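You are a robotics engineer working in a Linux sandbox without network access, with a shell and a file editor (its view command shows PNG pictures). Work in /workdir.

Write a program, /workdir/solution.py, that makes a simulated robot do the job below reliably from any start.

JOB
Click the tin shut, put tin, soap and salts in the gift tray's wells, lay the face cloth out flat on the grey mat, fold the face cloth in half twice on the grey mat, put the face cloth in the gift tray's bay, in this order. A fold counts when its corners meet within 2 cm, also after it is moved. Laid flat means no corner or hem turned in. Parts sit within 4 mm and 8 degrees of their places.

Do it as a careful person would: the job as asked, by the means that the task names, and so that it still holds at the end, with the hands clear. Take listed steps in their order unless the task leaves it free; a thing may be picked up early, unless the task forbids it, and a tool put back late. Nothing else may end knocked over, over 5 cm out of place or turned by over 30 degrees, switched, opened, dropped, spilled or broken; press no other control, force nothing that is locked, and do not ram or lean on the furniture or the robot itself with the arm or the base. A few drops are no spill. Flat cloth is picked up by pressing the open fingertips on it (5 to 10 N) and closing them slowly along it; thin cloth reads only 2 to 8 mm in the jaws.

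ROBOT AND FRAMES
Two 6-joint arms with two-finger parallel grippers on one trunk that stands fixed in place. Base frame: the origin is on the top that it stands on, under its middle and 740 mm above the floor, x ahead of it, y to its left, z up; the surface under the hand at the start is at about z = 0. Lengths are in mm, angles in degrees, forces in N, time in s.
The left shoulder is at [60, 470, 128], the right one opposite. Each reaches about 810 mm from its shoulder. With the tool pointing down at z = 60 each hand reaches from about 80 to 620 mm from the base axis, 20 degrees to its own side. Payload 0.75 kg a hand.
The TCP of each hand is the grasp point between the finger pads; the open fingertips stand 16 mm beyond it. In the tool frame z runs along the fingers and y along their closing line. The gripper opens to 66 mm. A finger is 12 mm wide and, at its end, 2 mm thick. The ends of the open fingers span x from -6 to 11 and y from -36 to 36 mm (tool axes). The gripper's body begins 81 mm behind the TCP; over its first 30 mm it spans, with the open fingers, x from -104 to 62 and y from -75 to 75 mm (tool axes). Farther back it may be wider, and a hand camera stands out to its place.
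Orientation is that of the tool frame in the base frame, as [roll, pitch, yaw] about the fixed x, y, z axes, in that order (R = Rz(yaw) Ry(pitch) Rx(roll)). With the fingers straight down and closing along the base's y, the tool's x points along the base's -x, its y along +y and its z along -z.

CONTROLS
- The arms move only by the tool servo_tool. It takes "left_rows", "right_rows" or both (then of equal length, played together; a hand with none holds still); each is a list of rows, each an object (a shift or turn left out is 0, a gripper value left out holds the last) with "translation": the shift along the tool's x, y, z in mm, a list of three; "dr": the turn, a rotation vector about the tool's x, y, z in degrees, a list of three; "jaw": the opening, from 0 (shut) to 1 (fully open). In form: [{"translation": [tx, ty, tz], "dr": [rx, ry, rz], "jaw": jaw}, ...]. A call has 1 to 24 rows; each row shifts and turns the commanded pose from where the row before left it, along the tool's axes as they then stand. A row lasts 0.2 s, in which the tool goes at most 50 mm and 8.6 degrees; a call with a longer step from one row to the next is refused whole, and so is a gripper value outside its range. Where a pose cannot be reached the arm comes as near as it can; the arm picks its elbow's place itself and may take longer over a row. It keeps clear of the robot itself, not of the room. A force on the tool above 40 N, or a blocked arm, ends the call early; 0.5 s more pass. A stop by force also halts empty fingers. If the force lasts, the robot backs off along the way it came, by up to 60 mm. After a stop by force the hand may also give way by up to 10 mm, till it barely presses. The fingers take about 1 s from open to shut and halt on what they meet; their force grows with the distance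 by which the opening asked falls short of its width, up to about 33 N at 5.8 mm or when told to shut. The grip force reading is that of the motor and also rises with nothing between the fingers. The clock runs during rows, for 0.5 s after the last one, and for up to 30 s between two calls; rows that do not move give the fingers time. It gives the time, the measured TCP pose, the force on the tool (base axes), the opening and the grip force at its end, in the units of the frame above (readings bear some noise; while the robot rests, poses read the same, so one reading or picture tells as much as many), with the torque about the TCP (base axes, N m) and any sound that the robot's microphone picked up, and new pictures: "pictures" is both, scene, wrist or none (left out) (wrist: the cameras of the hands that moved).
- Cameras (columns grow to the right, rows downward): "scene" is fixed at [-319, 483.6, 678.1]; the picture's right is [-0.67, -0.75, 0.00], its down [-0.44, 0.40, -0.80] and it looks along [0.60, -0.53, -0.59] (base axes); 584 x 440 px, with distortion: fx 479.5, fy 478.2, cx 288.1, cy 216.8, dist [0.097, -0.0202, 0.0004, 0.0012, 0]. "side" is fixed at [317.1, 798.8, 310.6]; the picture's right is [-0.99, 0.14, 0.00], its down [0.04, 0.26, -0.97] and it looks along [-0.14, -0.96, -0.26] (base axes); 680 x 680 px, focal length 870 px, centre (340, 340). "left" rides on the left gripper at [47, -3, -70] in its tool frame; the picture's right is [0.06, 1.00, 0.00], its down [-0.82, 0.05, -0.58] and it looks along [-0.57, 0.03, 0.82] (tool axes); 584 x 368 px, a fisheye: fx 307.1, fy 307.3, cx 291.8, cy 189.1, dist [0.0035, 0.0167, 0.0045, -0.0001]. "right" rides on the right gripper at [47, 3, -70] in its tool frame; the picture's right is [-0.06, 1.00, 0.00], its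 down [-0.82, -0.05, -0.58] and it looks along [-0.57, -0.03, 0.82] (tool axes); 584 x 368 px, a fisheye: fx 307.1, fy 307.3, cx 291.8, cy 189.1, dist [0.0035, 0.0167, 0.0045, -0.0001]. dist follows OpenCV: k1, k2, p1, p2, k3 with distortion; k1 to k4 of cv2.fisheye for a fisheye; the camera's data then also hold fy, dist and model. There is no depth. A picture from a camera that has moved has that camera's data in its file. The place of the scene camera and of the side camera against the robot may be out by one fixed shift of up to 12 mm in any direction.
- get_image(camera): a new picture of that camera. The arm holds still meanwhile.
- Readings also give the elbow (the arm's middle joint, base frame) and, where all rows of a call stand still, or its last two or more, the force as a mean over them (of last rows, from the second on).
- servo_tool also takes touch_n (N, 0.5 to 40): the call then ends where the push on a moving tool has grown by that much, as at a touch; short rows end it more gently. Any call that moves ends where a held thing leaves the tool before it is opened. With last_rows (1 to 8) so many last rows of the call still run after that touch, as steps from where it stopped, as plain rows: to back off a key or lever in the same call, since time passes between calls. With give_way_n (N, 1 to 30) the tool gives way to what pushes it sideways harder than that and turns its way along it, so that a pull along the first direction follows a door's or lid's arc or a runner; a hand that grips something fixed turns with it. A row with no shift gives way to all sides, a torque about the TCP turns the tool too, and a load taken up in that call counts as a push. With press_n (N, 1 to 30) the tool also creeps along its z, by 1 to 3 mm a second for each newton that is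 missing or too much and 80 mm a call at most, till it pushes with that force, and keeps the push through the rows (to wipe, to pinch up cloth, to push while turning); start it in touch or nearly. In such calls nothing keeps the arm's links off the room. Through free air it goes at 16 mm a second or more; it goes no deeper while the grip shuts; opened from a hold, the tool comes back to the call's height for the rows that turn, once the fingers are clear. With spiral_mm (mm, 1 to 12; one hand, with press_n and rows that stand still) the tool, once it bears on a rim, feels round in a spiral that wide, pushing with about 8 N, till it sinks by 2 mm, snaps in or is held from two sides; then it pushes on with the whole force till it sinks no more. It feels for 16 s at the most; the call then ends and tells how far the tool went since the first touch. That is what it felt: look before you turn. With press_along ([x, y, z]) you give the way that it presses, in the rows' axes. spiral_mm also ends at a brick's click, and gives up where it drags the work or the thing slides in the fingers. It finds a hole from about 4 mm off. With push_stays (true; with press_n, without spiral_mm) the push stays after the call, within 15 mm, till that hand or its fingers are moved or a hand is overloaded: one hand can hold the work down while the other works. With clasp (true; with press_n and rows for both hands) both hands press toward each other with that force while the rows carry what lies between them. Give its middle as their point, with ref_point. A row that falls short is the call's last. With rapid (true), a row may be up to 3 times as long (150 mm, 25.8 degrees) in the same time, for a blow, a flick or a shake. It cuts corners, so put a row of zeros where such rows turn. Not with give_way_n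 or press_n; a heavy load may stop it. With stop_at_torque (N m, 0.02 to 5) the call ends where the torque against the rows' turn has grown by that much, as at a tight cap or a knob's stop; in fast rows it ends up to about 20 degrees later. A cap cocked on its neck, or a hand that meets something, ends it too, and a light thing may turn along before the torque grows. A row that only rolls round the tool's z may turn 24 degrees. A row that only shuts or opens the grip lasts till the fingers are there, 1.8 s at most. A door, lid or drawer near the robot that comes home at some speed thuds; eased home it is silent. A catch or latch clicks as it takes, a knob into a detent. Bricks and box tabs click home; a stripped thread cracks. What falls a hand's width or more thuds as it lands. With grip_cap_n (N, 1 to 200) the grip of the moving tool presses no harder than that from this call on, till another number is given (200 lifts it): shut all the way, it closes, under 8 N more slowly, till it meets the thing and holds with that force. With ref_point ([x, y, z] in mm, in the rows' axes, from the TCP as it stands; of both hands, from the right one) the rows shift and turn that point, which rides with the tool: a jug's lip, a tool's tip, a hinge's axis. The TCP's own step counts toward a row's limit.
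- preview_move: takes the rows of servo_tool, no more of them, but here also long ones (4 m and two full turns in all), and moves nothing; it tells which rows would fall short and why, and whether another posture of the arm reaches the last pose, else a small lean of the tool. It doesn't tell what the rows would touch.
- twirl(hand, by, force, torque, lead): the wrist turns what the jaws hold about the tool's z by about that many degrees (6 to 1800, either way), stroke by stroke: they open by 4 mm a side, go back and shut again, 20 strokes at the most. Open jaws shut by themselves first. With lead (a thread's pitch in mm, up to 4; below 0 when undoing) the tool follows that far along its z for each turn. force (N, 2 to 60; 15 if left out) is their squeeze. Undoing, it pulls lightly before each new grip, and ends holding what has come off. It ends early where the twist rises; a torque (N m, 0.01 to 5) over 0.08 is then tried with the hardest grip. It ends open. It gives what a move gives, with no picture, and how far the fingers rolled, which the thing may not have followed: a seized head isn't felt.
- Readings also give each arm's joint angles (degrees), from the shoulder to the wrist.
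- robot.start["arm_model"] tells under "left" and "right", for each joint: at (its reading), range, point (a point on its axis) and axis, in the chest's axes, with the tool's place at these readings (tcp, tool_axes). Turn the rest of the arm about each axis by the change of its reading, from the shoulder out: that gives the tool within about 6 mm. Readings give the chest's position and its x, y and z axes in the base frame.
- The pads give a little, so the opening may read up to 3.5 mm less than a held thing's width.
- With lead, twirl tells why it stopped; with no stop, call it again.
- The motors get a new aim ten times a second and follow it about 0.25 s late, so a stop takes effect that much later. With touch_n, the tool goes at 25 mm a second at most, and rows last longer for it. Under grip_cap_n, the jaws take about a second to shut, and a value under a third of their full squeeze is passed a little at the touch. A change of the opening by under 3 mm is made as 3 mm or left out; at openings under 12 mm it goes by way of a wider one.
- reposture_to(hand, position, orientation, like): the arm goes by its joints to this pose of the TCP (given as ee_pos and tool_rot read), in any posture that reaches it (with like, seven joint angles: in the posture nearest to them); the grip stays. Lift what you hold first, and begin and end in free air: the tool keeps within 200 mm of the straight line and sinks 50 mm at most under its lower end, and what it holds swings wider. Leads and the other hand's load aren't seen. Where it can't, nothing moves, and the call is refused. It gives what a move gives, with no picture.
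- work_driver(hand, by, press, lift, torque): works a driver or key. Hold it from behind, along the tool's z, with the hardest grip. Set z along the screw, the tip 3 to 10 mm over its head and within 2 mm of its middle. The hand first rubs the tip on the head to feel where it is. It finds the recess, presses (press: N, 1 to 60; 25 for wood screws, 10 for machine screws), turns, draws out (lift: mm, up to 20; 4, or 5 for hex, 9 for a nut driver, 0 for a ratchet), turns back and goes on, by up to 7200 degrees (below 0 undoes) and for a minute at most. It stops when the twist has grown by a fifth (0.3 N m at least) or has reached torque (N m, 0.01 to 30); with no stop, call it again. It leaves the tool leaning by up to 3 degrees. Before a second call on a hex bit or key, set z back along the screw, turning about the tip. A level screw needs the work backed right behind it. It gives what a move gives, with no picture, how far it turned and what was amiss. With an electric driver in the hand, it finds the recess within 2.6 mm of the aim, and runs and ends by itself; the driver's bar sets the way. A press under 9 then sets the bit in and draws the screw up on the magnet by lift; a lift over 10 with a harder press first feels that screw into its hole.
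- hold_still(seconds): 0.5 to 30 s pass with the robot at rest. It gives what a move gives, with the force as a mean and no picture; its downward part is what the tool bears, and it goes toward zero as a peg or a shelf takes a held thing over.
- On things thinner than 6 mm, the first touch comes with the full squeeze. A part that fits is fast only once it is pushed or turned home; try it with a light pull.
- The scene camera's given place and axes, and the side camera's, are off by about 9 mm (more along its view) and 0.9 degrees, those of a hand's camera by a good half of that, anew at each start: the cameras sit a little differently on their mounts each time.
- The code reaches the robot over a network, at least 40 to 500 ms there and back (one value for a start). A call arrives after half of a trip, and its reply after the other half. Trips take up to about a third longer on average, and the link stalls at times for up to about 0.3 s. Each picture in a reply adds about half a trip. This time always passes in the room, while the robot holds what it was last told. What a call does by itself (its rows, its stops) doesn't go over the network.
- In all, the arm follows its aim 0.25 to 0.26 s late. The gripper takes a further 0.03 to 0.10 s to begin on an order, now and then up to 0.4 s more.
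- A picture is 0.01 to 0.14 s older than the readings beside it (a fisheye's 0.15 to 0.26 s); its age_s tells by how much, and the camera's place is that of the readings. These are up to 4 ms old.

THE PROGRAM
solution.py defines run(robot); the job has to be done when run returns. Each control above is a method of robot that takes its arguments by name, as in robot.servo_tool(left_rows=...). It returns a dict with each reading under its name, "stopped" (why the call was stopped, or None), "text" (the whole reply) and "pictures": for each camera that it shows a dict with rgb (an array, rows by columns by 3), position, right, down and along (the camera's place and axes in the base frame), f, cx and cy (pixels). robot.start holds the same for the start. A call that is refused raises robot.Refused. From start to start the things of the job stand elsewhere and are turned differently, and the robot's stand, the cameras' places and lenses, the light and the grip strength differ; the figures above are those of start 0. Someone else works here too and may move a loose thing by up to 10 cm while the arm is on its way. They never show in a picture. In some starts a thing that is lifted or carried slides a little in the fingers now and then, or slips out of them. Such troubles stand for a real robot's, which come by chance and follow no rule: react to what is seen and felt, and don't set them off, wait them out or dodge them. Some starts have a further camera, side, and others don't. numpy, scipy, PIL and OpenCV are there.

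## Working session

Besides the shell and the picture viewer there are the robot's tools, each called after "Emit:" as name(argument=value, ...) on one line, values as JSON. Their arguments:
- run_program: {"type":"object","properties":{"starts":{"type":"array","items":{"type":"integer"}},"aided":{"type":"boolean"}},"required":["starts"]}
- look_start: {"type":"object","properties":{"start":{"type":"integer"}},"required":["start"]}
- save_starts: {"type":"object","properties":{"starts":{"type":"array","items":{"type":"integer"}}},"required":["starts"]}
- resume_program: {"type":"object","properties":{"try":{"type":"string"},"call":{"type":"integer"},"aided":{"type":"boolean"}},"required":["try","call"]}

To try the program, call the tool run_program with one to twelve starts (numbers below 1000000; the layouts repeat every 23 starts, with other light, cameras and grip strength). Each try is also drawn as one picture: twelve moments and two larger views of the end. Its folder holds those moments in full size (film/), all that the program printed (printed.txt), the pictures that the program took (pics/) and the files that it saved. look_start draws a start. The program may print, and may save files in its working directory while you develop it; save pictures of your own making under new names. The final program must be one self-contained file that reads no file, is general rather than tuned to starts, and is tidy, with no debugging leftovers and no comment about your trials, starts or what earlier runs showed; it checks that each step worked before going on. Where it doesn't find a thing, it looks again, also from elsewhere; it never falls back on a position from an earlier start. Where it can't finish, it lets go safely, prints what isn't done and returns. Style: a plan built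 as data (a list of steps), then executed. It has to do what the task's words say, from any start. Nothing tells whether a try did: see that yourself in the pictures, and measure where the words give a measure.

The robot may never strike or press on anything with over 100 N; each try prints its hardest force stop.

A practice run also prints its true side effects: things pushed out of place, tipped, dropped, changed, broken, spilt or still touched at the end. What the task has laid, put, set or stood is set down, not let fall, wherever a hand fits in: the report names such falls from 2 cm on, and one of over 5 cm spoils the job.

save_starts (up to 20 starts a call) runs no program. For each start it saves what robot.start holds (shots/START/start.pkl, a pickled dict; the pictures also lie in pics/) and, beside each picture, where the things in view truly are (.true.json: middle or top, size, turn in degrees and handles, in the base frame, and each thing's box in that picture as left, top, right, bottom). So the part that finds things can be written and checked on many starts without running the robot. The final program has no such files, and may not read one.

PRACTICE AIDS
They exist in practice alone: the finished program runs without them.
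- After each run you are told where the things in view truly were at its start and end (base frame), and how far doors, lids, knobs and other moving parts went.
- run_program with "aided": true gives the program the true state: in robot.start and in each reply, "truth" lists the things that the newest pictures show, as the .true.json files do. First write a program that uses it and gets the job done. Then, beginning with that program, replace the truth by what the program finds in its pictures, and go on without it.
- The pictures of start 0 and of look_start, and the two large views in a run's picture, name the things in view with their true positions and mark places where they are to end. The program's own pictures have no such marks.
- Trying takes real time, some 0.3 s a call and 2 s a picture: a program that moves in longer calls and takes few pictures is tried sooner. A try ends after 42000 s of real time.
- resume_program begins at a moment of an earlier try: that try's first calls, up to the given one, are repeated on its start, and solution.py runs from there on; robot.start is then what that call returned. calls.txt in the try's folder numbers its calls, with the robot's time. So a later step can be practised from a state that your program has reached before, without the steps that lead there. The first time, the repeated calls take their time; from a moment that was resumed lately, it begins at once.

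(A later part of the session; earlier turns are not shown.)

```bash
cd /workdir && cat src/c_edges.py src/d_world.py
```

```text
# ---------------------------------------------------------------- known shapes in pictures

def line_edge(start, end, spacing):
    """Points along a line, each with the normal to its right: rows of x, y, nx, ny."""
    start, end = np.asarray(start, float), np.asarray(end, float)
    count = max(2, round(norm(end - start) / spacing))
    points = start + (end - start) * ((np.arange(count) + 0.5) / count)[:, None]
    return np.c_[points, np.tile(-across(unit(end - start)), (count, 1))]


def box_corners(centre, size):
    return np.asarray(centre, float) + np.array([[-1, -1], [1, -1], [1, 1], [-1, 1]]) * np.asarray(size) / 2


def box_edge(centre, size, spacing):
    corners = box_corners(centre, size)
    return np.vstack([line_edge(a, b, spacing)[1:-1] for a, b in zip(corners, np.roll(corners, -1, 0))])


def ring_edge(centre, radius, spacing):
    angles = np.linspace(0, 2 * np.pi, round(2 * np.pi * radius / spacing), endpoint=False)
    normals = np.c_[np.cos(angles), np.sin(angles)]
    return np.c_[np.asarray(centre) + radius * normals, normals]


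def brightness(rgb):
    return 100 * np.log(rgb[..., :2].astype(np.float32).mean(2) + 15)


def warmth(rgb):
    rgb = rgb.astype(np.float32)
    return 300 * (rgb[..., 0] - rgb[..., 2]) / (rgb.sum(2) + 20)


def robot_mask(rgb):
    """The robot's dark parts in a picture."""
    smooth = cv2.GaussianBlur(rgb, (0, 0), 1.2).astype(np.float32)
    top = smooth.max(2)
    dark = (top < 0.4 * np.percentile(top, 90)) & (smooth[..., 0] - smooth[..., 2] < 6 + 0.22 * top)
    return cv2.morphologyEx(dark.astype(np.uint8), cv2.MORPH_OPEN, np.ones((7, 7), np.uint8)) > 0


def clear_mask(rgb, margin=4, surely=False):
    """Where a picture shows the scene, clear of the robot and of the picture's border."""
    clear = np.pad(~robot_mask(rgb) | surely, 1)
    return ndimage.binary_erosion(clear, np.ones((3, 3)), margin)[1:-1, 1:-1]


def pinkness(rgb):
    """About 0.4 on the face cloth, 0 on grey and below 0 on wood."""
    red, green, blue = np.moveaxis(np.log(cv2.GaussianBlur(rgb.astype(np.float32), (0, 0), 0.8) + 8), -1, 0)
    return np.minimum(red - 2 * green + blue, 1.5 * (red - blue))


def cloth_mask(rgb):
    """The face cloth's pixels."""
    pink = (pinkness(rgb) > 0.18) & (rgb[..., 0] > 0.3 * np.percentile(rgb[..., 0], 90))
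    return ndimage.binary_opening(pink, np.ones((2, 2)))


def cover(camera, points):
    """The pixels that the convex solid of these points covers."""
    hull = cv2.convexHull(np.round(8 * camera.pixels(points)).astype(np.int32))
    return cv2.fillConvexPoly(np.zeros(camera.rgb.shape[:2], np.uint8), hull, 1, shift=3) > 0


def box_mask(camera, place, size, height, margin):
    """The pixels that a box standing at `place` covers."""
    corners = box_corners((0, 0), np.asarray(size) + 2 * margin)
    rim = np.vstack([line_edge(a, b, 10) for a, b in zip(corners, np.roll(corners, -1, 0))])
    mask = np.zeros(camera.rgb.shape[:2], np.uint8)
    for z in (0, height):
        cv2.fillPoly(mask, [np.round(camera.pixels(carry(place, raised(rim, z)))).astype(np.int32)], 1)
    return mask > 0


def sample(image, pixels, order=1):
    return ndimage.map_coordinates(image, [pixels[..., 1], pixels[..., 0]], order=order)


def feel_edges(signal, clear, pixels, normals, reach):
    """For each pixel the steepest rise of the signal along its normal: the place and a weight."""
    steps = np.arange(-reach - 1, reach + 1.01, 0.5)
    line = pixels[:, None] + steps[None, :, None] * normals[:, None]
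    values = np.mean([sample(signal, line + side * across(normals)[:, None]) for side in (-1.5, 0, 1.5)], 0)
    rise = (values[:, 2:] - values[:, :-2]) * sample(clear.astype(np.uint8), line, 0)[:, 1:-1]
    best, index = rise[:, 1:-1].argmax(1) + 1, np.arange(len(pixels))
    before, peak, after = (rise[index, best + k] for k in (-1, 0, 1))
    good = (peak >= np.maximum(before, after)) & (peak > 1.2) & (before * after > 0)
    offset = steps[best + 1] + 0.25 * np.clip((before - after) / (before - 2 * peak + after - 1e-9), -1, 1)
    return pixels + offset[:, None] * normals, good * np.clip(peak / 6, 0, 1)


def picture_normals(project, points, normals, tangents):
    """Pixels of edge points and the edges' normals in the picture."""
    pixels = project(points)
    sideways = across(unit(project(points + 0.3 * tangents) - pixels))
    return pixels, sideways * np.sign(((project(points + 0.3 * normals) - pixels) * sideways).sum(1))[:, None]


class Fit:
    """A shape's frame in camera axes, with how sure it is and how much of the shape agreed."""

    def __init__(self, local, information, agreed, share):
        self.local, self.information, self.agreed, self.share = local, information, agreed, share


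class Edges:
    """Points on a thing's edges in its own frame; a picture's signal rises along their normals."""

    def __init__(self, points, normals, tangents, signal):
        self.points, self.normals, self.tangents, self.signal = points, normals, tangents, signal

    def fit(self, camera, place, reach=12, clear=None, flat=False):
        """Refine the thing's frame `place` against the picture: freely, or `flat` along the table."""
        signal = cv2.GaussianBlur(self.signal(camera.rgb), (0, 0), 0.7)
        clear = clear_mask(camera.rgb) if clear is None else clear
        first, step = inverse(camera.place) @ place, np.zeros(6)
        slack = np.array([15, 15, 15, 3, 3, 3]) * reach / 12

        def local(step):
            return first @ flat_frame(step[0], step[1], step[5]) if flat else nudge(step) @ first

        def project(points, step):
            return camera.project(carry(local(step), points))

        for span in [span for span in (24, 12, 12, 8, 5, 3, 2, 2) if span <= reach]:
            pixels, normals = picture_normals(lambda p: project(p, step), self.points, self.normals, self.tangents)
            found, weights = feel_edges(signal, clear, pixels, normals, span)
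            solved = least_squares(
                lambda s: np.r_[weights * ((project(self.points, s) - found) * normals).sum(1), s / slack],
                step, loss="cauchy", f_scale=span / 5, max_nfev=15)
            step = solved.x
        misses = np.abs(((project(self.points, step) - found) * normals).sum(1))
        agreed = int(((weights > 0.25) & (misses < 0.7)).sum())
        in_view = sample(clear.astype(np.uint8), pixels, 0).sum()
        return Fit(local(step), solved.jac[:-6].T @ solved.jac[:-6], agreed, agreed / max(in_view, 1))


def finger_edges(gap):
    """The outlines of both fingers' ends, in the tool frame."""
    points, normals, tangents = [], [], []
    for side in (-1, 1):
        for start, end, normal, shares in (
                ((-1.75, 0, 15.2), (-8.6, 0, -25), (-1, 0, 0), np.linspace(0.12, 1, 12)),
                ((-1.75, 0, 15.2), (8.6, 0, 15.2), (0, 0, 1), np.linspace(0.2, 0.8, 7)),
                ((8.8, -0.5, 15.2), (18.9, 10.4, -25), (1, 0, 0), np.linspace(0.12, 1, 12))):
            start, end = ((np.array(point) + [0, gap / 2, 0]) * [1, side, 1] for point in (start, end))
            points += list(start + (end - start) * shares[:, None])
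            normals += [normal] * len(shares)
            tangents += [unit(end - start)] * len(shares)
    return Edges(np.array(points), np.array(normals, float), np.array(tangents),
                 lambda rgb: rgb.max(2).astype(np.float32))


class Outline(Edges):
    """The edges of a flat thing that lies on the table, at height z."""

    def __init__(self, edges, z, signal, period):
        super().__init__(raised(edges, z), raised(edges[:, 2:], 0), raised(across(edges[:, 2:]), 0), signal)
        self.edges, self.z, self.period = edges, z, period

    def search(self, camera, clear, count=3):
        """The likeliest frames of the thing on the table, from a plan view of the picture."""
        plan = PlanView((250, 0), (900, 1200), 3.0)
        clear = plan.draw(camera, clear.astype(np.float32), self.z) > 0.99
        signal = plan.draw(camera, cv2.GaussianBlur(self.signal(camera.rgb), (0, 0), 0.9), self.z)
        slope = np.stack([cv2.Sobel(signal, cv2.CV_32F, *order) / 8 for order in ((1, 0), (0, 1))], -1)
        slope *= (ndimage.binary_erosion(clear) / np.maximum(norm(slope), 8))[..., None]
        rises = [cv2.GaussianBlur(cv2.dilate(np.maximum(slope @ heading(30 * k).astype(np.float32), 0) ** 3,
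                                             np.ones((3, 3))), (0, 0), 1.0) for k in range(12)]
        rises = np.pad([rise - cv2.GaussianBlur(rise, (0, 0), 8) for rise in rises], ((0, 0), (90, 90), (90, 90)))
        rows, columns = clear.shape
        found = []
        for yaw in np.arange(0, self.period, 3.0):
            spin = turn([0, 0, yaw])[:2, :2]
            cells = np.round(self.edges[::2, :2] @ spin.T / plan.cell).astype(int) + 90
            normals = self.edges[::2, 2:] @ spin.T
            bins = np.round(np.degrees(np.arctan2(normals[:, 1], normals[:, 0])) / 30).astype(int) % 12
            score = sum(rises[k, y:y + rows:2, x:x + columns:2] for k, (x, y) in zip(bins, cells))
            row, column = np.unravel_index(score.argmax(), score.shape)
            found.append((score.max(), *plan.point((2 * column, 2 * row)), yaw))
        chosen = []
        for _, x, y, yaw in sorted(found, reverse=True):
            if all(abs(wrap(yaw - other[2], self.period)) > 12 for other in chosen):
                chosen.append((x, y, yaw))
        return [flat_frame(*best) for best in chosen[:count]]

    def find(self, camera, clear):
        """The best fit anywhere in the picture."""
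        return max((self.fit(camera, place, 12, clear) for place in self.search(camera, clear)),
                   key=lambda fit: fit.agreed)

    def trusts(self, fit, part=0.3):
        """Whether the edges in view agree, and are at least that part of the whole outline."""
        return fit.share > 0.62 and fit.agreed > part * len(self.edges)


class PlanView:
    """A grid on the table: columns run along the base's x, rows along its y."""

    def __init__(self, centre, size, cell):
        self.cell = cell
        self.corner = np.asarray(centre[:2], float) - np.asarray(size) / 2
        columns, rows = (np.arange(round(length / cell)) for length in size)
        self.grid = self.point(np.stack(np.meshgrid(columns, rows), -1))

    def point(self, cells):
        return self.corner + np.asarray(cells, float) * self.cell

    def cells(self, points):
        return (np.asarray(points, float)[..., :2] - self.corner) / self.cell

    def draw(self, camera, image, z):
        pixels = camera.pixels(raised(self.grid, z)).astype(np.float32)
        return cv2.remap(image, pixels[..., 0], pixels[..., 1], cv2.INTER_LINEAR)


TRAY_SIZE, TRAY_TOP, BAY_FLOOR = (220, 300), 24.0, 6.0
BAY_CENTRE, BAY_SIZE = (0, -41), (208, 206)
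TIN_WELL, SOAP_WELL, SALTS_WELL = (-67, 106), (7, 106), (76, 106)
MAT_SIZE = (380, 360)

TRAY = Outline(np.vstack([box_edge(BAY_CENTRE, BAY_SIZE, 5), box_edge((0, 0), TRAY_SIZE, 8) * [1, 1, -1, -1],
                          ring_edge(TIN_WELL, 26, 4), box_edge(SOAP_WELL, (43, 63), 4),
                          ring_edge(SALTS_WELL, 13.2, 4)]), TRAY_TOP, brightness, 360)
MAT = Outline(box_edge((0, 0), MAT_SIZE, 6), 0.0, warmth, 180)


# ---------------------------------------------------------------- looking and calibrating

HAND_POINTS = np.array([[x, y, z] for x, y, z in (
    (3, -36, 12), (3, 36, 12), (3, -50, -45), (3, 50, -45), (25, -75, -85), (25, 75, -85), (-25, -75, -85),
    (-25, 75, -85), (62, 0, -85), (-104, -25, -95), (-104, 25, -95), (-104, 0, -140), (0, 0, -140), (0, 0, -200))])


def room_for_hand(pose, bases):
    """How far a hand at this pose stays from the mast and the arms' bases."""
    points = carry(tool_frame(pose), HAND_POINTS)
    mast = norm(points[:, :2] + np.outer(np.maximum(points[:, 2] - 80, 0), [0.3, 0]))
    room = (mast - np.where(points[:, 2] < 95, 50, 25)).min()
    for base in bases:
        room = min(room, (norm(points[:, :2] - base) - np.where(points[:, 2] < 25, 112, 65)).min())
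    return room


class Sighting:
    """A shape seen by a hand's camera, with the arm's readings at that moment."""

    def __init__(self, arm, thing, fit, play):
        self.arm, self.thing, self.local = arm, thing, fit.local
        self.joints, self.read = arm.joints, arm.read
        spread = 0.36 * np.linalg.inv(fit.information + np.diag([1e-3] * 3 + [1e-2] * 3))
        spread += np.diag(np.repeat(play, 3) ** 2)
        self.whiten = np.linalg.cholesky(np.linalg.inv(spread)).T


class World:
    """Where tray and mat are, and the arms' calibration against them."""

    def __init__(self, rig):
        self.rig = rig
        self.arms = (rig.left, rig.right)
        self.places = {}
        self.sightings = []

    @property
    def tray(self):
        return self.places[TRAY]

    @property
    def mat(self):
        return self.places[MAT]

    def can_stand(self, arm, pose, room=15):
        return room_for_hand(pose, [other.base for other in self.arms]) > room and arm.reaches(pose)

    def rest_pose(self, arm):
        """Out of the other arm's way, high over the table."""
        point = arm.base + [210, -0.1 * arm.base[1]]
        return stance(point, 220, arm.outward(point))

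    def park(self, arm, **options):
        rest = self.rest_pose(arm)
        if norm(arm.goal[:3] - rest[:3]) > 5:
            self.travel(arm, rest, **options)

    def travel(self, arm, pose, height=110, speed=220, **options):
        """Go to a pose by way of a safe height."""
        path = [pose]
        if norm(pose[:2] - arm.goal[:2]) > 30:
            if pose[2] < height:
                path.insert(0, shifted(pose, up=height - pose[2]))
            if arm.goal[2] < height:
                path.insert(0, shifted(arm.goal, up=height - arm.goal[2]))
        return self.rig.go(arm, *path, speed=speed, **options)

    def vantage(self, arm, target, distance, twist=0.0, tilt=-15.0):
        """A pose near the wished one whose camera has `target` in the clear part of its view."""
        wishes = sorted(((abs(more) / 30 + abs(lean) / 8 + (1 - near) * 14, more, lean, near)
                         for more in range(-150, 151, 30) for lean in (-16, -8, 0, 8, 16, 32, 48)
                         for near in (1.0, 0.9, 0.8)))
        for _, more, lean, near in wishes:
            yaw = arm.outward(target) + twist + more
            pose = stance((0, 0), 0, yaw, heading(yaw) * (tilt + lean))
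            tool = tool_frame(pose)
            sight = tool[:3, :3] @ np.array([-0.5, 0, 0.866])
            pose[:3] += raised(target, 0) - sight * distance * near - carry(tool, arm.mount[:3, 3])
            if pose[2] > 100 and abs(tilt + lean) < 40 and self.can_stand(arm, pose, 40):
                return pose
        return None

    def camera(self, arm):
        """The arm's newest picture, placed by the calibration."""
        camera = Camera(self.rig.reply["pictures"][arm.side])
        camera.place = arm.true_tool() @ arm.mount
        return camera

    def look(self, arm, target, distance, twist=0.0, tilt=-15.0):
        """A picture of the target by that arm's camera, or None if it cannot get there."""
        pose = self.vantage(arm, target, distance, twist, tilt)
        if pose is None:
            return None
        other = self.arms[arm is self.arms[0]]
        if norm(other.goal[:2] - pose[:2]) < 330:
            self.park(other)
        self.travel(arm, pose, rest=2, jaw=FULL_GAP, pictures="wrist")
        return self.camera(arm)

    def clear_for(self, thing, camera):
        """The pixels in which nothing known hides the thing's edges."""
        clear = clear_mask(camera.rgb) & ~ndimage.binary_dilation(cloth_mask(camera.rgb), iterations=4)
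        if thing is MAT and TRAY in self.places:
            clear &= ~box_mask(camera, self.tray, TRAY_SIZE, TRAY_TOP, 15)
        return clear

    def level(self, place):
        return flat_frame(place[0, 3], place[1, 3], bearing(place[:, 0]))

    def discover(self, arm, thing, spots, part):
        """Search the table for a thing, from one spot after another."""
        for spot, twist in spots:
            for _ in range(2):
                camera = self.look(arm, spot, 430, twist, -28)
                if camera is None:
                    break
                fit = thing.find(camera, self.clear_for(thing, camera))
                if thing.trusts(fit, part):
                    self.places[thing] = self.level(camera.place @ fit.local)
                    self.note(arm, thing, fit)
                    return True
                if not thing.trusts(fit, 0.2):
                    break
                spot = (camera.place @ fit.local)[:2, 3]
        return False

    def note(self, arm, thing, fit):
        self.sightings.append(Sighting(arm, thing, fit, (0.1, 0.05) if thing is None else (0.7, 0.15)))
        self.adjust()

    def sight(self, arm, thing, camera):
        """Add the picture's view of a thing that is already known to the calibration."""
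        clear = self.clear_for(thing, camera)
        fit = max((thing.fit(camera, self.places[thing], reach, clear) for reach in (8, 24)),
                  key=lambda fit: fit.agreed)
        if thing.trusts(fit, 0.25) and norm((camera.place @ fit.local - self.places[thing])[:3, 3]) < 45:
            self.note(arm, thing, fit)
            return True
        return False

    def follow_tray(self, camera, hidden=False, search=False):
        """Update the tray's place from a picture; False if the picture does not bear it out."""
        clear = clear_mask(camera.rgb) & ~ndimage.binary_dilation(cloth_mask(camera.rgb) | hidden, iterations=4)
        fits = [TRAY.fit(camera, self.tray, reach, clear, True) for reach in (8, 24)]
        if search and max(fit.share for fit in fits) < 0.5:
            fits += [TRAY.fit(camera, place, 12, clear, True) for place in TRAY.search(camera, clear)]
        for fit in sorted(fits, key=lambda fit: -fit.agreed * fit.share):
            place = self.level(camera.place @ fit.local)
            share, agreed = (0.3, 25) if norm((place - self.tray)[:2, 3]) < 8 else (0.5, 70)
            print("   tray", fit.agreed, "%.2f" % fit.share, (inverse(self.tray) @ place)[:2, 3])  # DEBUG
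            if fit.share > share and fit.agreed > agreed:
                self.places[TRAY] = place
                return True
        return False

    def sight_fingers(self, arm, camera):
        """Tie the camera to the fingertips that it sees."""
        fit = finger_edges(arm.gap).fit(camera, camera.place @ inverse(arm.mount), 8, np.ones(camera.rgb.shape[:2]))
        if fit.share > 0.8:
            self.note(arm, None, fit)

    def adjust(self):
        """Fit joint offsets, camera mounts and the things' places to all sightings."""
        things = list(self.places)
        priors = np.tile([1.0, 0.7, 0.7, 2.5, 2.5, 2.5, 5, 5, 5, 0.5, 0.5, 0.5], 2)

        def unpack(values):
            arms = {arm: (part[:6], arm.given_mount @ nudge(part[6:]))
                    for arm, part in zip(self.arms, values[:24].reshape(2, 12))}
            places = {thing: self.places[thing] @ flat_frame(*part)
                      for thing, part in zip(things, values[24:].reshape(-1, 3))}
            return arms, places

        def misses(values):
            arms, places = unpack(values)
            rows = [values[:24] / priors]
            for seen in self.sightings:
                offsets, mount = arms[seen.arm]
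                expected = inverse(mount)
                if seen.thing is not None:
                    expected = expected @ inverse(seen.arm.correction(seen.joints, offsets) @ seen.read)
                    expected = expected @ places[seen.thing]
                miss = expected @ inverse(seen.local)
                rows.append(seen.whiten @ np.r_[miss[:3, 3], turn_of(miss[:3, :3])])
            return np.concatenate(rows)

        mounts = [inverse(arm.given_mount) @ arm.mount for arm in self.arms]
        values = [np.r_[arm.offsets, mount[:3, 3], turn_of(mount[:3, :3])] for arm, mount in zip(self.arms, mounts)]
        solved = least_squares(misses, np.concatenate(values + [np.zeros(3 * len(things))]),
                               loss="soft_l1", f_scale=2.0, max_nfev=12, ftol=1e-3)
        arms, self.places = unpack(solved.x)
        for arm, (offsets, mount) in arms.items():
            before = arm.pose()
            arm.offsets, arm.mount = offsets, mount
            arm.goal = arm.goal + arm.pose() - before
        print("   adjust", len(self.sightings), "chi %.2f" % np.abs(solved.fun).mean(), np.abs(solved.fun).max().round(1), solved.x[:24], self.tray[:2, 3])  # DEBUG

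    def survey(self):
        """Find tray and mat, and calibrate each arm on several views of them."""
        left, right = self.arms
        self.rig.move({arm: [self.rest_pose(arm)] for arm in self.arms}, speed=220, jaw=FULL_GAP)
        if not self.discover(left, TRAY, [((260, 170), 90), ((260, 20), 150), ((200, 280), -150), ((400, 170), 150),
                                          ((150, 120), 150)], 0.45):
            raise Trouble("the gift tray was not found")
        for distance, twist, tilt in ((350, 150, -25), (260, 60, -5), (240, -30, 0), (330, -130, -15)):
            camera = self.look(left, self.tray[:2, 3], distance, twist, tilt)
            if camera is not None and self.sight(left, TRAY, camera) and tilt >= -5:
                camera.place = left.true_tool() @ left.mount
                self.sight_fingers(left, camera)
        if not self.discover(right, MAT, [((190, -170), -150), ((190, -170), 150), ((300, -250), -150),
                                          ((250, -50), -150), ((250, -350), 150)], 0.5):
            raise Trouble("the grey mat was not found")
        between = (self.tray[:2, 3] + self.mat[:2, 3]) / 2
        for arm, target, distance, twist, tilt in (
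                (right, self.mat[:2, 3], 370, -60, -20), (right, between, 350, 0, 10),
                (right, self.mat[:2, 3], 400, 60, -20), (right, self.mat[:2, 3], 310, 150, -5),
                (left, between, 380, -150, -35), (left, self.mat[:2, 3], 370, 0, 12)):
            camera = self.look(arm, target, distance, twist, tilt)
            for thing in (MAT, TRAY) if camera is not None else ():
                self.sight(arm, thing, camera)
                camera.place = arm.true_tool() @ arm.mount
            if camera is not None and arm is right and tilt >= -5:
                self.sight_fingers(arm, camera)
```

```bash
cd /workdir && cat src/e_cloth_view.py dev/x.py dev/e7.py dev/xlib.py dev/lib.py dev/mkcal.py dev/build.sh dev/logwrap.py
```

```text
# ---------------------------------------------------------------- the cloth in pictures

CLOTH_HEIGHT = 3.0


def fit_line(points):
    """A point on the best line, its direction (first point to last) and the points' scatter."""
    middle = points.mean(0)
    _, spread, axes = np.linalg.svd(points - middle, full_matrices=False)
    return middle, axes[0] * np.sign(axes[0] @ (points[-1] - points[0])), spread[1] / math.sqrt(len(points))


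def meeting(point_a, way_a, point_b, way_b):
    return point_a + way_a * ((point_b - point_a) @ across(way_b)) / (way_a @ across(way_b) + 1e-9)


class Corner:
    """A corner of the cloth's outline; `flaw` is small for a true corner that lies flat."""

    def __init__(self, point, inward, angle, flaw):
        self.point, self.inward, self.angle, self.flaw = point, inward, angle, flaw

    def inside(self, depth):
        return self.point + depth * heading(self.inward)


class ClothView:
    """The cloth's outline on the table, anticlockwise in steps of 2 mm, from one picture."""

    STEP = 2.0

    def __init__(self, camera, z=CLOTH_HEIGHT):
        self.camera = camera
        self.outline, self.open = np.zeros((0, 2)), np.zeros(0, bool)
        labels, count = ndimage.label(cloth_mask(camera.rgb))
        patches = []
        for label in np.flatnonzero(np.bincount(labels.ravel())[1:] > 300) + 1:
            middle = camera.on_plane(np.argwhere(labels == label).mean(0)[::-1], z)
            if -120 < middle[0] < 620 and abs(middle[1]) < 750:
                patches.append(labels == label)
        self.mask = ndimage.binary_fill_holes(max(patches, key=np.sum)) if patches else None
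        if patches:
            self.trace(z)

    def trace(self, z):
        fine = cv2.resize(cv2.GaussianBlur(self.mask.astype(np.float32), (0, 0), 0.6), None, fx=3, fy=3)
        contours, _ = cv2.findContours((fine > 0.5).astype(np.uint8), cv2.RETR_EXTERNAL, cv2.CHAIN_APPROX_NONE)
        pixels = ndimage.gaussian_filter1d((max(contours, key=len)[:, 0] - 1) / 3, 2, axis=0, mode="wrap")
        points = self.camera.on_plane(pixels, z)[:, :2]
        free = sample(clear_mask(self.camera.rgb, 3).astype(np.uint8), pixels, 0) > 0
        if cv2.contourArea(points.astype(np.float32), True) < 0:
            points, free = points[::-1], free[::-1]
        along = np.r_[0, np.cumsum(np.minimum(norm(np.diff(points, axis=0)), 10))]
        marks = np.arange(0, along[-1], self.STEP)
        self.outline = np.stack([np.interp(marks, along, values) for values in points.T], -1)
        self.open = np.interp(marks, along, free) > 0.99

    @property
    def whole(self):
        return len(self.open) > 0 and self.open.mean() > 0.99

    @property
    def area(self):
        return cv2.contourArea(self.outline.astype(np.float32)) if len(self.outline) else 0.0

    @property
    def middle(self):
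        moments = cv2.moments(self.outline.astype(np.float32))
        return np.array([moments["m10"], moments["m01"]]) / moments["m00"]

    def corners(self, leg=34):
        """The outline's sharp corners, the best first."""
        count, far, near = len(self.outline), round(leg / self.STEP), 3
        if count < 4 * far:
            return []
        before, after = (unit(np.roll(self.outline, shift, 0) - self.outline) for shift in (7, -7))
        bend = np.where((across(after) * before).sum(1) > 0, (before * after).sum(1), -1)
        found = []
        for index in np.flatnonzero((bend > -0.62) & (bend == ndimage.maximum_filter1d(bend, 13, mode="wrap"))):
            legs = [(index + way * np.arange(near, far + 1)) % count for way in (-1, 1)]
            if not self.open[(index + np.arange(-10, 11)) % count].all():
                continue
            legs = [leg[np.logical_and.accumulate(self.open[leg])] for leg in legs]
            (point_a, way_a, scatter_a), (point_b, way_b, scatter_b) = (fit_line(self.outline[leg]) for leg in legs)
            point = meeting(point_a, way_a, point_b, way_b)
            angle = math.degrees(math.acos(np.clip(way_a @ way_b, -1, 1)))
            flaw = abs(angle - 90) / 10 + scatter_a + scatter_b + norm(self.outline - point).min() / 2
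            found.append(Corner(point, bearing(way_a + way_b), angle, flaw))
        return sorted(found, key=lambda corner: corner.flaw)

def leaning(arm,pose,way=None):
    for more in range(0,60,3):
        p=pose.copy(); p[4:]+=heading(arm.outward(pose) if way is None else way)*more
        if arm.reaches(p): return p
    print('! unreachable',arm.side,pose); return pose
def pinch(W,arm,p,yaw,gap=64,force=8,z0=0,lean=(0,0),steps=1,period=360):
    rig=W.rig; g=leaning(arm,stance(p,z0+8,arm.facing(p,yaw,period),lean))
    W.travel(arm,leaning(arm,shifted(g,up=35)),jaw=gap,height=70,rest=0)
    rig.go(arm,g,speed=80,rest=0); t=rig.reply['time_s']
    jaws=[gap]*7+list(np.linspace(gap,0,steps+1)[1:])+[0]
    rig.play({arm:[arm.goal]*len(jaws)},jaw=jaws,press_n=force,pictures='wrist'); print('   pinch',arm.side,arm.gap,arm.pose(),'want',g)
    return arm.gap>1
def scoop(W,arm,edge,inward,lean=50,gap=30,depth=35,force=4):
    rig=W.rig; d=heading(inward); back=gap/2*np.cos(np.radians(lean)); h=gap/2*np.sin(np.radians(lean))
    g=stance(edge+d*(back-15),h+6,arm.facing(edge,inward+90,180),d*lean)
    if not arm.reaches(g): print('! scoop unreachable',g)
    W.travel(arm,shifted(g,up=35),jaw=gap,height=70,rest=0); rig.go(arm,g,speed=80,rest=0)
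    down=(tool_frame(g)[:3,:3].T@[0,0,-1.]).tolist(); a=arm.goal
    rig.play({arm:[a]*7+[shifted(a,d*(depth+15)*k/8) for k in range(1,9)]+[shifted(a,d*(depth+15))]},press_n=force,press_along=down,pictures='wrist'); print('   scoop',arm.pose(),'from',g); cl(rig)
    rig.go(arm,arm.goal,jaw=0,rest=1,pictures='wrist')
    return arm.gap>1
def nearest(v,p):
    cs=v.corners(); print('   corners',[(c.point.round(),round(c.inward),round(c.angle),round(float(c.flaw),1)) for c in cs],'area',round(v.area),v.whole)
    c=min(cs,key=lambda c:norm(c.point-p[:2])); print('   chosen off by',c.point-p[:2]); return c
def high_look(W,arm,p,twist=150,dist=400,tilt=-15):
    cam=W.look(arm,p,dist,twist,tilt); return ClothView(cam)
def begin(robot):
    s,rig,W,L,R=quick(robot)
    off=np.r_[W.mat[:2,3]-np.array(truth(robot.start,'grey mat')['top'][:2]),0]
    rig.move({arm:[W.rest_pose(arm)] for arm in W.arms},speed=220,jaw=FULL_GAP)
    return s,rig,W,L,R,off
def drag_in(robot,rig,W,R,off,drag_h=150,**kw):
    C=np.array(truth(robot.start,'face cloth')['own_corners'])+off
    c=nearest(high_look(W,R,C[2,:2]*.7+.3*C[:,:2].mean(0),150,330),C[2])
    for k in range(2):
        if pinch(W,R,c.inside(kw.get('inset',42)),c.inward,gap=kw.get('gap',56)): break
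        print('! fail A')
    else: return None
    Q=np.array([290,-65.]); a=R.goal.copy(); e=stance(Q,12,R.facing(Q,-90))
    mid=a+(e-a)*.35; mid[2]=drag_h; mid2=a+(e-a)*.9; mid2[2]=min(drag_h,30)
    rig.go(R,shifted(a,up=15),mid,mid2,e,speed=140,rest=1); print('! A',R.gap)
    rig.go(R,R.goal,jaw=56,rest=0); rig.go(R,shifted(R.goal,up=60),speed=140,rest=0)
    return cl(rig,'scene','dragged')+off
def hem_pinch(W,grips,force=8,gap=60,steps=6,z0=0):
    """grips: {arm:(centre, shift vector while closing, yaw)}"""
    rig=W.rig; g={a:leaning(a,stance(p,z0+8,a.facing(p,yaw))) for a,(p,sh,yaw) in grips.items()}
    for a in g: W.travel(a,leaning(a,shifted(g[a],up=35)),jaw=gap,height=70,rest=0)
    rig.move({a:[g[a]] for a in g},speed=80,rest=0)
    us=[0]*7+list(np.linspace(0,1,steps+1)[1:])+[1,1]
    rig.play({a:[shifted(g[a],np.asarray(grips[a][1])*u) for u in us] for a in g},jaw=[gap*(1-u) for u in us],press_n=force,pictures='wrist')
    for a in g: print('   pinch',a.side,a.gap,a.grip,a.pose(),'want',shifted(g[a],grips[a][1]))
    return all(a.gap>1 for a in g)
def hem_grip(c,side,a=26,b=16,shift=28,flip=0):
    """side=+1: the held hem runs from the corner along inward+45"""
    along=heading(c.inward+45*side); deep=heading(c.inward-45*side)
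    return (c.point+along*a+deep*b,along*shift,bearing(deep)+flip)
def both(rig,way,**kw): return rig.move({a:[w[a] for w in way] for a in way[0]},**kw)
def flatten(robot,rig,W,L,R,off,C,sep=170,spread=True):
    vw=high_look(W,R,C[:,:2].mean(0),150,420); c2=nearest(vw,C[2]); c3=nearest(vw,C[3])
    if norm(c3.point-C[3,:2])>15 or norm(c2.point-C[2,:2])>15: return print('! corner not seen')
    if not hem_pinch(W,{R:hem_grip(c3,1,shift=10)}): return print('! fail R3')
    if not hem_pinch(W,{L:hem_grip(c2,-1,shift=10)}): return print('! fail L2')
    m=W.mat[:2,3]; yl=min(m[1]+170,-40); xn=m[0]+182-280; ym=yl-140
    def pair(x,z,s=sep,roll=10): return {L:leaning(L,stance((x,ym+s/2),z,0,(0,-roll))),R:leaning(R,stance((x,ym-s/2),z,0,(0,roll)))}
    x1=xn+16
    both(rig,[{L:shifted(L.goal,up=20),R:shifted(R.goal,up=20)},pair(280,200),pair(x1+320,290)],speed=140,rest=1); cl(rig,'side','hanging'); print('! gaps',L.gap,R.gap)
    both(rig,[pair(x1+320-320*u,z) for u,z in ((.2,240),(.4,180),(.6,115),(.8,50),(1,14))],speed=120,rest=1); cl(rig,'side','laid'); print('  ',L.pose(),R.pose())
    us=np.linspace(0,1,7)[1:]
    if spread: rig.play({a:[pair(x1,10,sep+58*u,4)[a] for u in us] for a in (L,R)},jaw=list(60*us))
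    else: rig.move({a:[a.goal] for a in (L,R)},jaw=30,rest=0)
    rig.move({a:[leaning(a,shifted(a.goal,up=70))] for a in (L,R)},rest=0); W.park(L)
    C=cl(rig,'scene','released')+off; print('! sides',norm(C-np.roll(C,1,0)).round(),truth(rig.reply,'face cloth') )if 0 else print('! sides',norm(C-np.roll(C,1,0)).round())
    return C
def square(C,k):
    a,b=unit(C[(k+1)%4,:2]-C[k,:2]),unit(C[k-1,:2]-C[k,:2]); return Corner(C[k,:2],bearing(a+b),90,0)
def arc(arm,a,e,h,n=8):
    out=[]
    for t in np.linspace(0,np.pi,n+1)[1:]:
        p=a+(e-a)*(1-np.cos(t))/2; p[2]+=h*np.sin(t); out.append(leaning(arm,p))
    return out

def run(robot):
    s,rig,W,L,R,off=begin(robot); v=[1,2,3,4,5,6,10,12,0,7,9,11].index(s)
    C=drag_in(robot,rig,W,R,off,drag_h=[120,220][v%2])
    if C is None: return
    C=flatten(robot,rig,W,L,R,off,C,sep=[170,180,162][v%3],spread=v%4!=3)
    if C is None: return
    vw=high_look(W,R,C[:,:2].mean(0),150,450); print('! area',round(vw.area),vw.whole)
    c=[square(C,k) for k in range(4)]
    tilt,b,over,h=[(0,16,0,110),(30,16,0,110),(15,10,10,110),(30,10,10,90),(0,10,20,110),(30,16,20,125)][v%6]
    if not hem_pinch(W,{R:hem_grip(c[3],1,b=b),L:hem_grip(c[2],-1,b=b)}): return print('! fail fold pinch')
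    paths={}; fwd=unit(C[0,:2]+C[1,:2]-C[2,:2]-C[3,:2]); lf=across(fwd)
    for arm,to,sg in ((L,c[1],1),(R,c[0],-1)):
        a=arm.goal.copy(); a[4:]=-lf*sg*8
        paths[arm]=arc(arm,a,stance(to.point-lf*sg*54+fwd*(over-b),22,bearing(fwd),-fwd*tilt-lf*sg*8),h)
    rig.move({a:p[:4] for a,p in paths.items()},speed=100,rest=0,pictures='wrist'); cl(rig,'side','mid')
    rig.move({a:p[4:] for a,p in paths.items()},speed=100,rest=1,pictures='wrist'); cl(rig,'side','down'); print('  ',L.pose(),R.pose(),L.gap,R.gap)
    us=np.linspace(0,1,7)[1:]
    rig.play({a:[shifted(a.goal,lf*sg*28*u) for u in us] for a,sg in ((L,1),(R,-1))},jaw=list(60*us),pictures='wrist'); cl(rig,'side','open')
    rig.move({a:[leaning(a,shifted(a.goal,fwd*15,up=50))] for a in (L,R)},speed=100,rest=0); W.park(L)
    vw=high_look(W,R,(C[0,:2]+C[1,:2])/2-[65,0],150,380)
    C=cl(rig,'side,scene','folded')+off; print('! fold',(tilt,b,over,h),'meet',(C[2]-C[1]).round(),(C[3]-C[0]).round())
    # second fold
    lf=unit(C[1,:2]-C[0,:2]); fwd=-across(lf); a0,force=[(70,10),(26,10),(45,14),(70,6)][v%4]
    if not hem_pinch(W,{R:(C[0,:2]-fwd*a0+lf*16,-fwd*(28 if a0<30 else 0),bearing(lf))},force=force,gap=64,z0=6): return print('! fail fold2 pinch')
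    print('! f2 gap',R.gap)
    a=R.goal.copy(); path=arc(R,a,stance(C[1,:2]-fwd*max(a0,54)-lf*8,30,bearing(lf),-lf*20),110)
    rig.go(R,*path[:4],speed=100,rest=0,pictures='wrist'); cl(rig,'side','mid2')
    rig.go(R,*path[4:],speed=100,rest=1,pictures='wrist'); cl(rig,'side','down2')
    rig.go(R,R.goal,jaw=60,rest=0); rig.go(R,leaning(R,shifted(R.goal,lf*15,up=60)),speed=100,rest=0)
    vw=high_look(W,R,C[1,:2]-[65,65],150,330)
    C=cl(rig,'side,scene','folded2')+off; print('! fold2',(a0,force),(C-C[1]).round().tolist())
import numpy as np, pickle, time, os
from scipy.spatial.transform import Rotation as Rot
def rpy(r): return Rot.from_euler('xyz', r, degrees=True).as_matrix()
def rv(v): return Rot.from_rotvec(np.radians(v)).as_matrix()
def tool(yaw=0., tilt=0., roll=0.):
    """yaw: direction the camera looks (tool -x); tilt>0: fingers lean toward yaw direction"""
    return rv([0,0,yaw]) @ rv([0,-tilt,0]) @ rv([roll,0,0]) @ np.diag([-1.,1,-1])
class X:
    def __init__(s, robot):
        s.r=robot; s.last=robot.start; s.log=[]
        s.cmd={h:s.pose(h) for h in ('left','right')}
        s.rec('start',robot.start,{})
    def pose(s,h): return np.array(s.last[h+'_ee_pos'],float), rpy(s.last[h+'_tool_rot'])
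    def rec(s,name,out,kw):
        s.last=out if 'left_ee_pos' in out else s.last
        s.log.append(dict(name=name,kw=kw,out=out,cmd={h:(p.copy(),R.copy()) for h,(p,R) in s.cmd.items()},wall=time.time()))
    def call(s,name,**kw):
        out=getattr(s.r,name)(**kw); s.rec(name,out,kw); return out
    def rows(s,h,path,jaws=None):
        p,R=s.cmd[h]; rows=[]
        for i,(p1,R1) in enumerate(path):
            row={'translation':[float(v) for v in R.T@(p1-p)],'dr':[float(v) for v in np.degrees(Rot.from_matrix(R.T@R1).as_rotvec())]}
            if jaws is not None and jaws[i] is not None: row['jaw']=float(jaws[i])
            rows.append(row); p,R=p1,R1
        s.cmd[h]=(p,R); return rows
    def line(s,h,p1,R1,n):
        p,R=s.cmd[h]; w=Rot.from_matrix(R.T@R1).as_rotvec()
        return [(p+(np.array(p1,float)-p)*t, R@Rot.from_rotvec(w*t).as_matrix()) for t in np.arange(1,n+1)/n]
    def go(s,step=35,hold=1,jaw=None,n=None,left=None,right=None,**kw):
        tg={h:v for h,v in (('left',left),('right',right)) if v is not None}
        tg={h:(np.array(v[0],float),v[1] if v[1] is not None else s.cmd[h][1]) for h,v in tg.items()}
        if n is None:
            n=1
            for h,(p1,R1) in tg.items():
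                p,R=s.cmd[h]
                n=max(n,int(np.ceil(np.linalg.norm(p1-p)/step)),int(np.ceil(np.degrees(Rot.from_matrix(R.T@R1).magnitude())/8)))
        paths={h:s.line(h,p1,R1,n)+[(p1,R1)]*hold for h,(p1,R1) in tg.items()}
        return s.play(paths,jaw=jaw,**kw)
    def play(s,paths,jaw=None,**kw):
        N=len(next(iter(paths.values())))
        for i in range(0,N,24):
            k=dict(kw)
            if i+24<N: k.pop('pictures',None)
            for h,pa in paths.items():
                j=jaw.get(h) if isinstance(jaw,dict) else jaw
                k[h+'_rows']=s.rows(h,pa[i:i+24],j[i:i+24] if isinstance(j,(list,np.ndarray)) else [j]*24)
            out=s.call('servo_tool',**k)
            for h in paths:
                p,R=s.pose(h); pc,Rc=s.cmd[h]
                print(len(s.log)-1,h,'t',out['time_s'],'cmd',pc.round(1),'err',(p-pc).round(1),'rot',np.degrees(Rot.from_matrix(R@Rc.T).as_rotvec()).round(1),'F',out[h+'_ft_force'],'gap',out[h+'_finger_gap'],out[h+'_grasp_force'],out['stopped'] or '',flush=True)
            if out['stopped']: break
        return out
    def save(s,name='log.pkl'):
        pickle.dump(s.log,open(name,'wb'))
import os
if os.path.exists('/workdir/tmp/m1.png'): os.remove('/workdir/tmp/m1.png')
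import sys,glob,pickle,json; sys.path.insert(0,'/workdir/dev')
for _f in sorted(glob.glob('/workdir/src/[a-y]_*.py')): exec(compile(open(_f).read(),_f,'exec'))
from montage import montage
np.set_printoptions(suppress=True,linewidth=200,precision=2)
def rundir(n): return glob.glob('/workdir/runs/%03d_*'%n)[0] if isinstance(n,int) else n
def load(n):
    L=[]
    with open(rundir(n)+'/log.pkl','rb') as f:
        while True:
            try: L.append(pickle.load(f))
            except EOFError: break
    return L[0] if isinstance(L[0],list) else L
def truth(reply,name): return next((t for t in reply.get('truth',[]) if t['name']==name),None)
def bgr(a): return np.ascontiguousarray(a[...,::-1])
class FakeRobot:
    def __init__(s,start): s.start=start
def read_cal(path):
    return eval([l for l in open(path+'/trace.txt') if l.startswith('CAL')][-1][4:])
def cam_of(L,k,side,cal):
    arm=Arm(side,L[0]['out']); o,m=cal[side[0].upper()]; arm.offsets=np.array(o); arm.mount=np.array(m); arm.update(L[k]['out'])
    c=Camera(L[k]['out']['pictures'][side]); c.place=arm.true_tool()@arm.mount; return c
def draw_view(v,im=None):
    c=v.camera; im=bgr(c.rgb).copy() if im is None else im
    for p,o in zip(c.pixels(raised(v.outline,3)),v.open): 
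        x,y=np.round(p).astype(int)
        if 0<=y<im.shape[0] and 0<=x<im.shape[1]: im[y,x]=(0,255,0) if o else (0,0,255)
    for k in v.corners():
        a,b=np.round(c.pixels(raised([k.point,k.inside(30)],3))).astype(int); cv2.line(im,tuple(a),tuple(b),(255,0,0),1); cv2.putText(im,'%.1f'%k.flaw,tuple(a),0,.45,(255,255,255),1)
    return im
exec(open('/workdir/dev/lib.py').read())
out={}
for p in sorted(glob.glob('/workdir/runs/*_start*')):
    try: cal=read_cal(p)
    except Exception: continue
    s=int(p.split('start')[1])
    with open(p+'/log.pkl','rb') as f: st=pickle.load(f)['out']
    out[s]=(tuple(round(float(v),1) for v in st['pictures']['scene']['position']),cal)
json.dump(out,open('/workdir/dev/cals.json','w'))
keys={s:tuple(round(float(v),1) for v in pickle.load(open(f'/workdir/shots/{s}/start.pkl','rb'))['pictures']['scene']['position']) for s in range(20)}
open('/workdir/dev/cals.py','w').write('\nKEYS='+repr(keys)+'\nCALS='+repr(out)+'''
def quick(robot):
    rig=Rig(robot); W=World(rig); key=np.array(robot.start['pictures']['scene']['position'])
    s=min(KEYS,key=lambda s:norm(key-KEYS[s]))
    if s not in CALS: W.survey()
    else:
        cal=CALS[s][1]
        for arm in W.arms:
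            o,m=cal[arm.side[0].upper()]; arm.offsets=np.array(o); arm.mount=np.array(m); arm.goal=arm.pose()
        W.places={TRAY:np.array(cal['tray']),MAT:np.array(cal['mat'])}
    L,R=W.arms
    print('CAL',dict(L=(L.offsets.tolist(),L.mount.tolist()),R=(R.offsets.tolist(),R.mount.tolist()),tray=W.tray.tolist(),mat=W.mat.tolist()))
    return s,rig,W,L,R
def cl(rig,cam='side',tag=''):
    cams=[c for c in cam.split(',') if c in rig.robot.start['pictures']] or ['scene']
    for c in cams: o=rig.robot.get_image(camera=c)
    t=truth(o,'face cloth')
    if t:
        print('   cloth',tag,np.array(t['own_corners']).astype(int).tolist(),t['lies_open'],t['top_z']); return np.array(t['own_corners'])
''')
print(sorted(out))
#!/bin/bash
# usage: build.sh [experiment file]   (with logging wrapper)
cd /workdir
if [ -n "$1" ]; then cat src/[a-y]_*.py dev/cals.py "$@" dev/logwrap.py > solution.py; else cat src/[a-z]_*.py dev/logwrap.py > solution.py; fi
python3 -c "import ast;ast.parse(open('solution.py').read())"


import pickle as _pickle, time as _time
np.set_printoptions(suppress=True, linewidth=200, precision=1)
class _Log:
    def __init__(s, robot):
        s._r = robot; s.start = robot.start; s.Refused = robot.Refused; s.n = 0
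        s.f = open('log.pkl', 'wb'); s.t0 = _time.time(); s.note(dict(name='start', kw={}, out=robot.start))
    def note(s, rec):
        _pickle.dump(rec, s.f); s.f.flush()
    def __getattr__(s, name):
        def call(**kw):
            out = getattr(s._r, name)(**kw); s.n += 1
            s.note(dict(name=name, kw=kw, out=out, wall=_time.time() - s.t0))
            if name != 'preview_move' and 'time_s' in out:
                line = '#%d t%.1f w%.0f' % (s.n, out['time_s'], _time.time() - s.t0)
                for h in ('left', 'right'):
                    if h + '_rows' in kw:
                        line += ' %s %s F%s g%.1f/%.0f' % (h[0].upper(), np.array(out[h + '_ee_pos']), np.array(out[h + '_ft_force']).round(0), out[h + '_finger_gap'], out[h + '_grasp_force'])
                extra = [l for l in out['text'].split('\n') if l and not l.startswith(('time_s', 'left_', 'right_', 'chest', 'left joints', 'right joints'))]
                print(line, list(out.get('pictures') or {}) or '', ' | '.join(extra)[:260], flush=True)
            else:
                print('#%d' % s.n, name, kw.get('camera', ''), flush=True)
            return out
        return call
def truth(reply, name):
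    return next((t for t in reply.get('truth', []) if t['name'] == name), None)
_run = run
def run(robot):
    import sys, traceback
    real = sys.stdout; sys.stdout = open('trace.txt', 'w', buffering=1); log = _Log(robot)
    try:
        return _run(log)
    except BaseException:
        traceback.print_exc(file=sys.stdout); raise
    finally:
        sys.stdout.close(); sys.stdout = real
        print('wall %.0f s' % (_time.time() - log.t0), '|', ' / '.join(l.strip() for l in open('trace.txt') if l.startswith('!'))[:1500])
```

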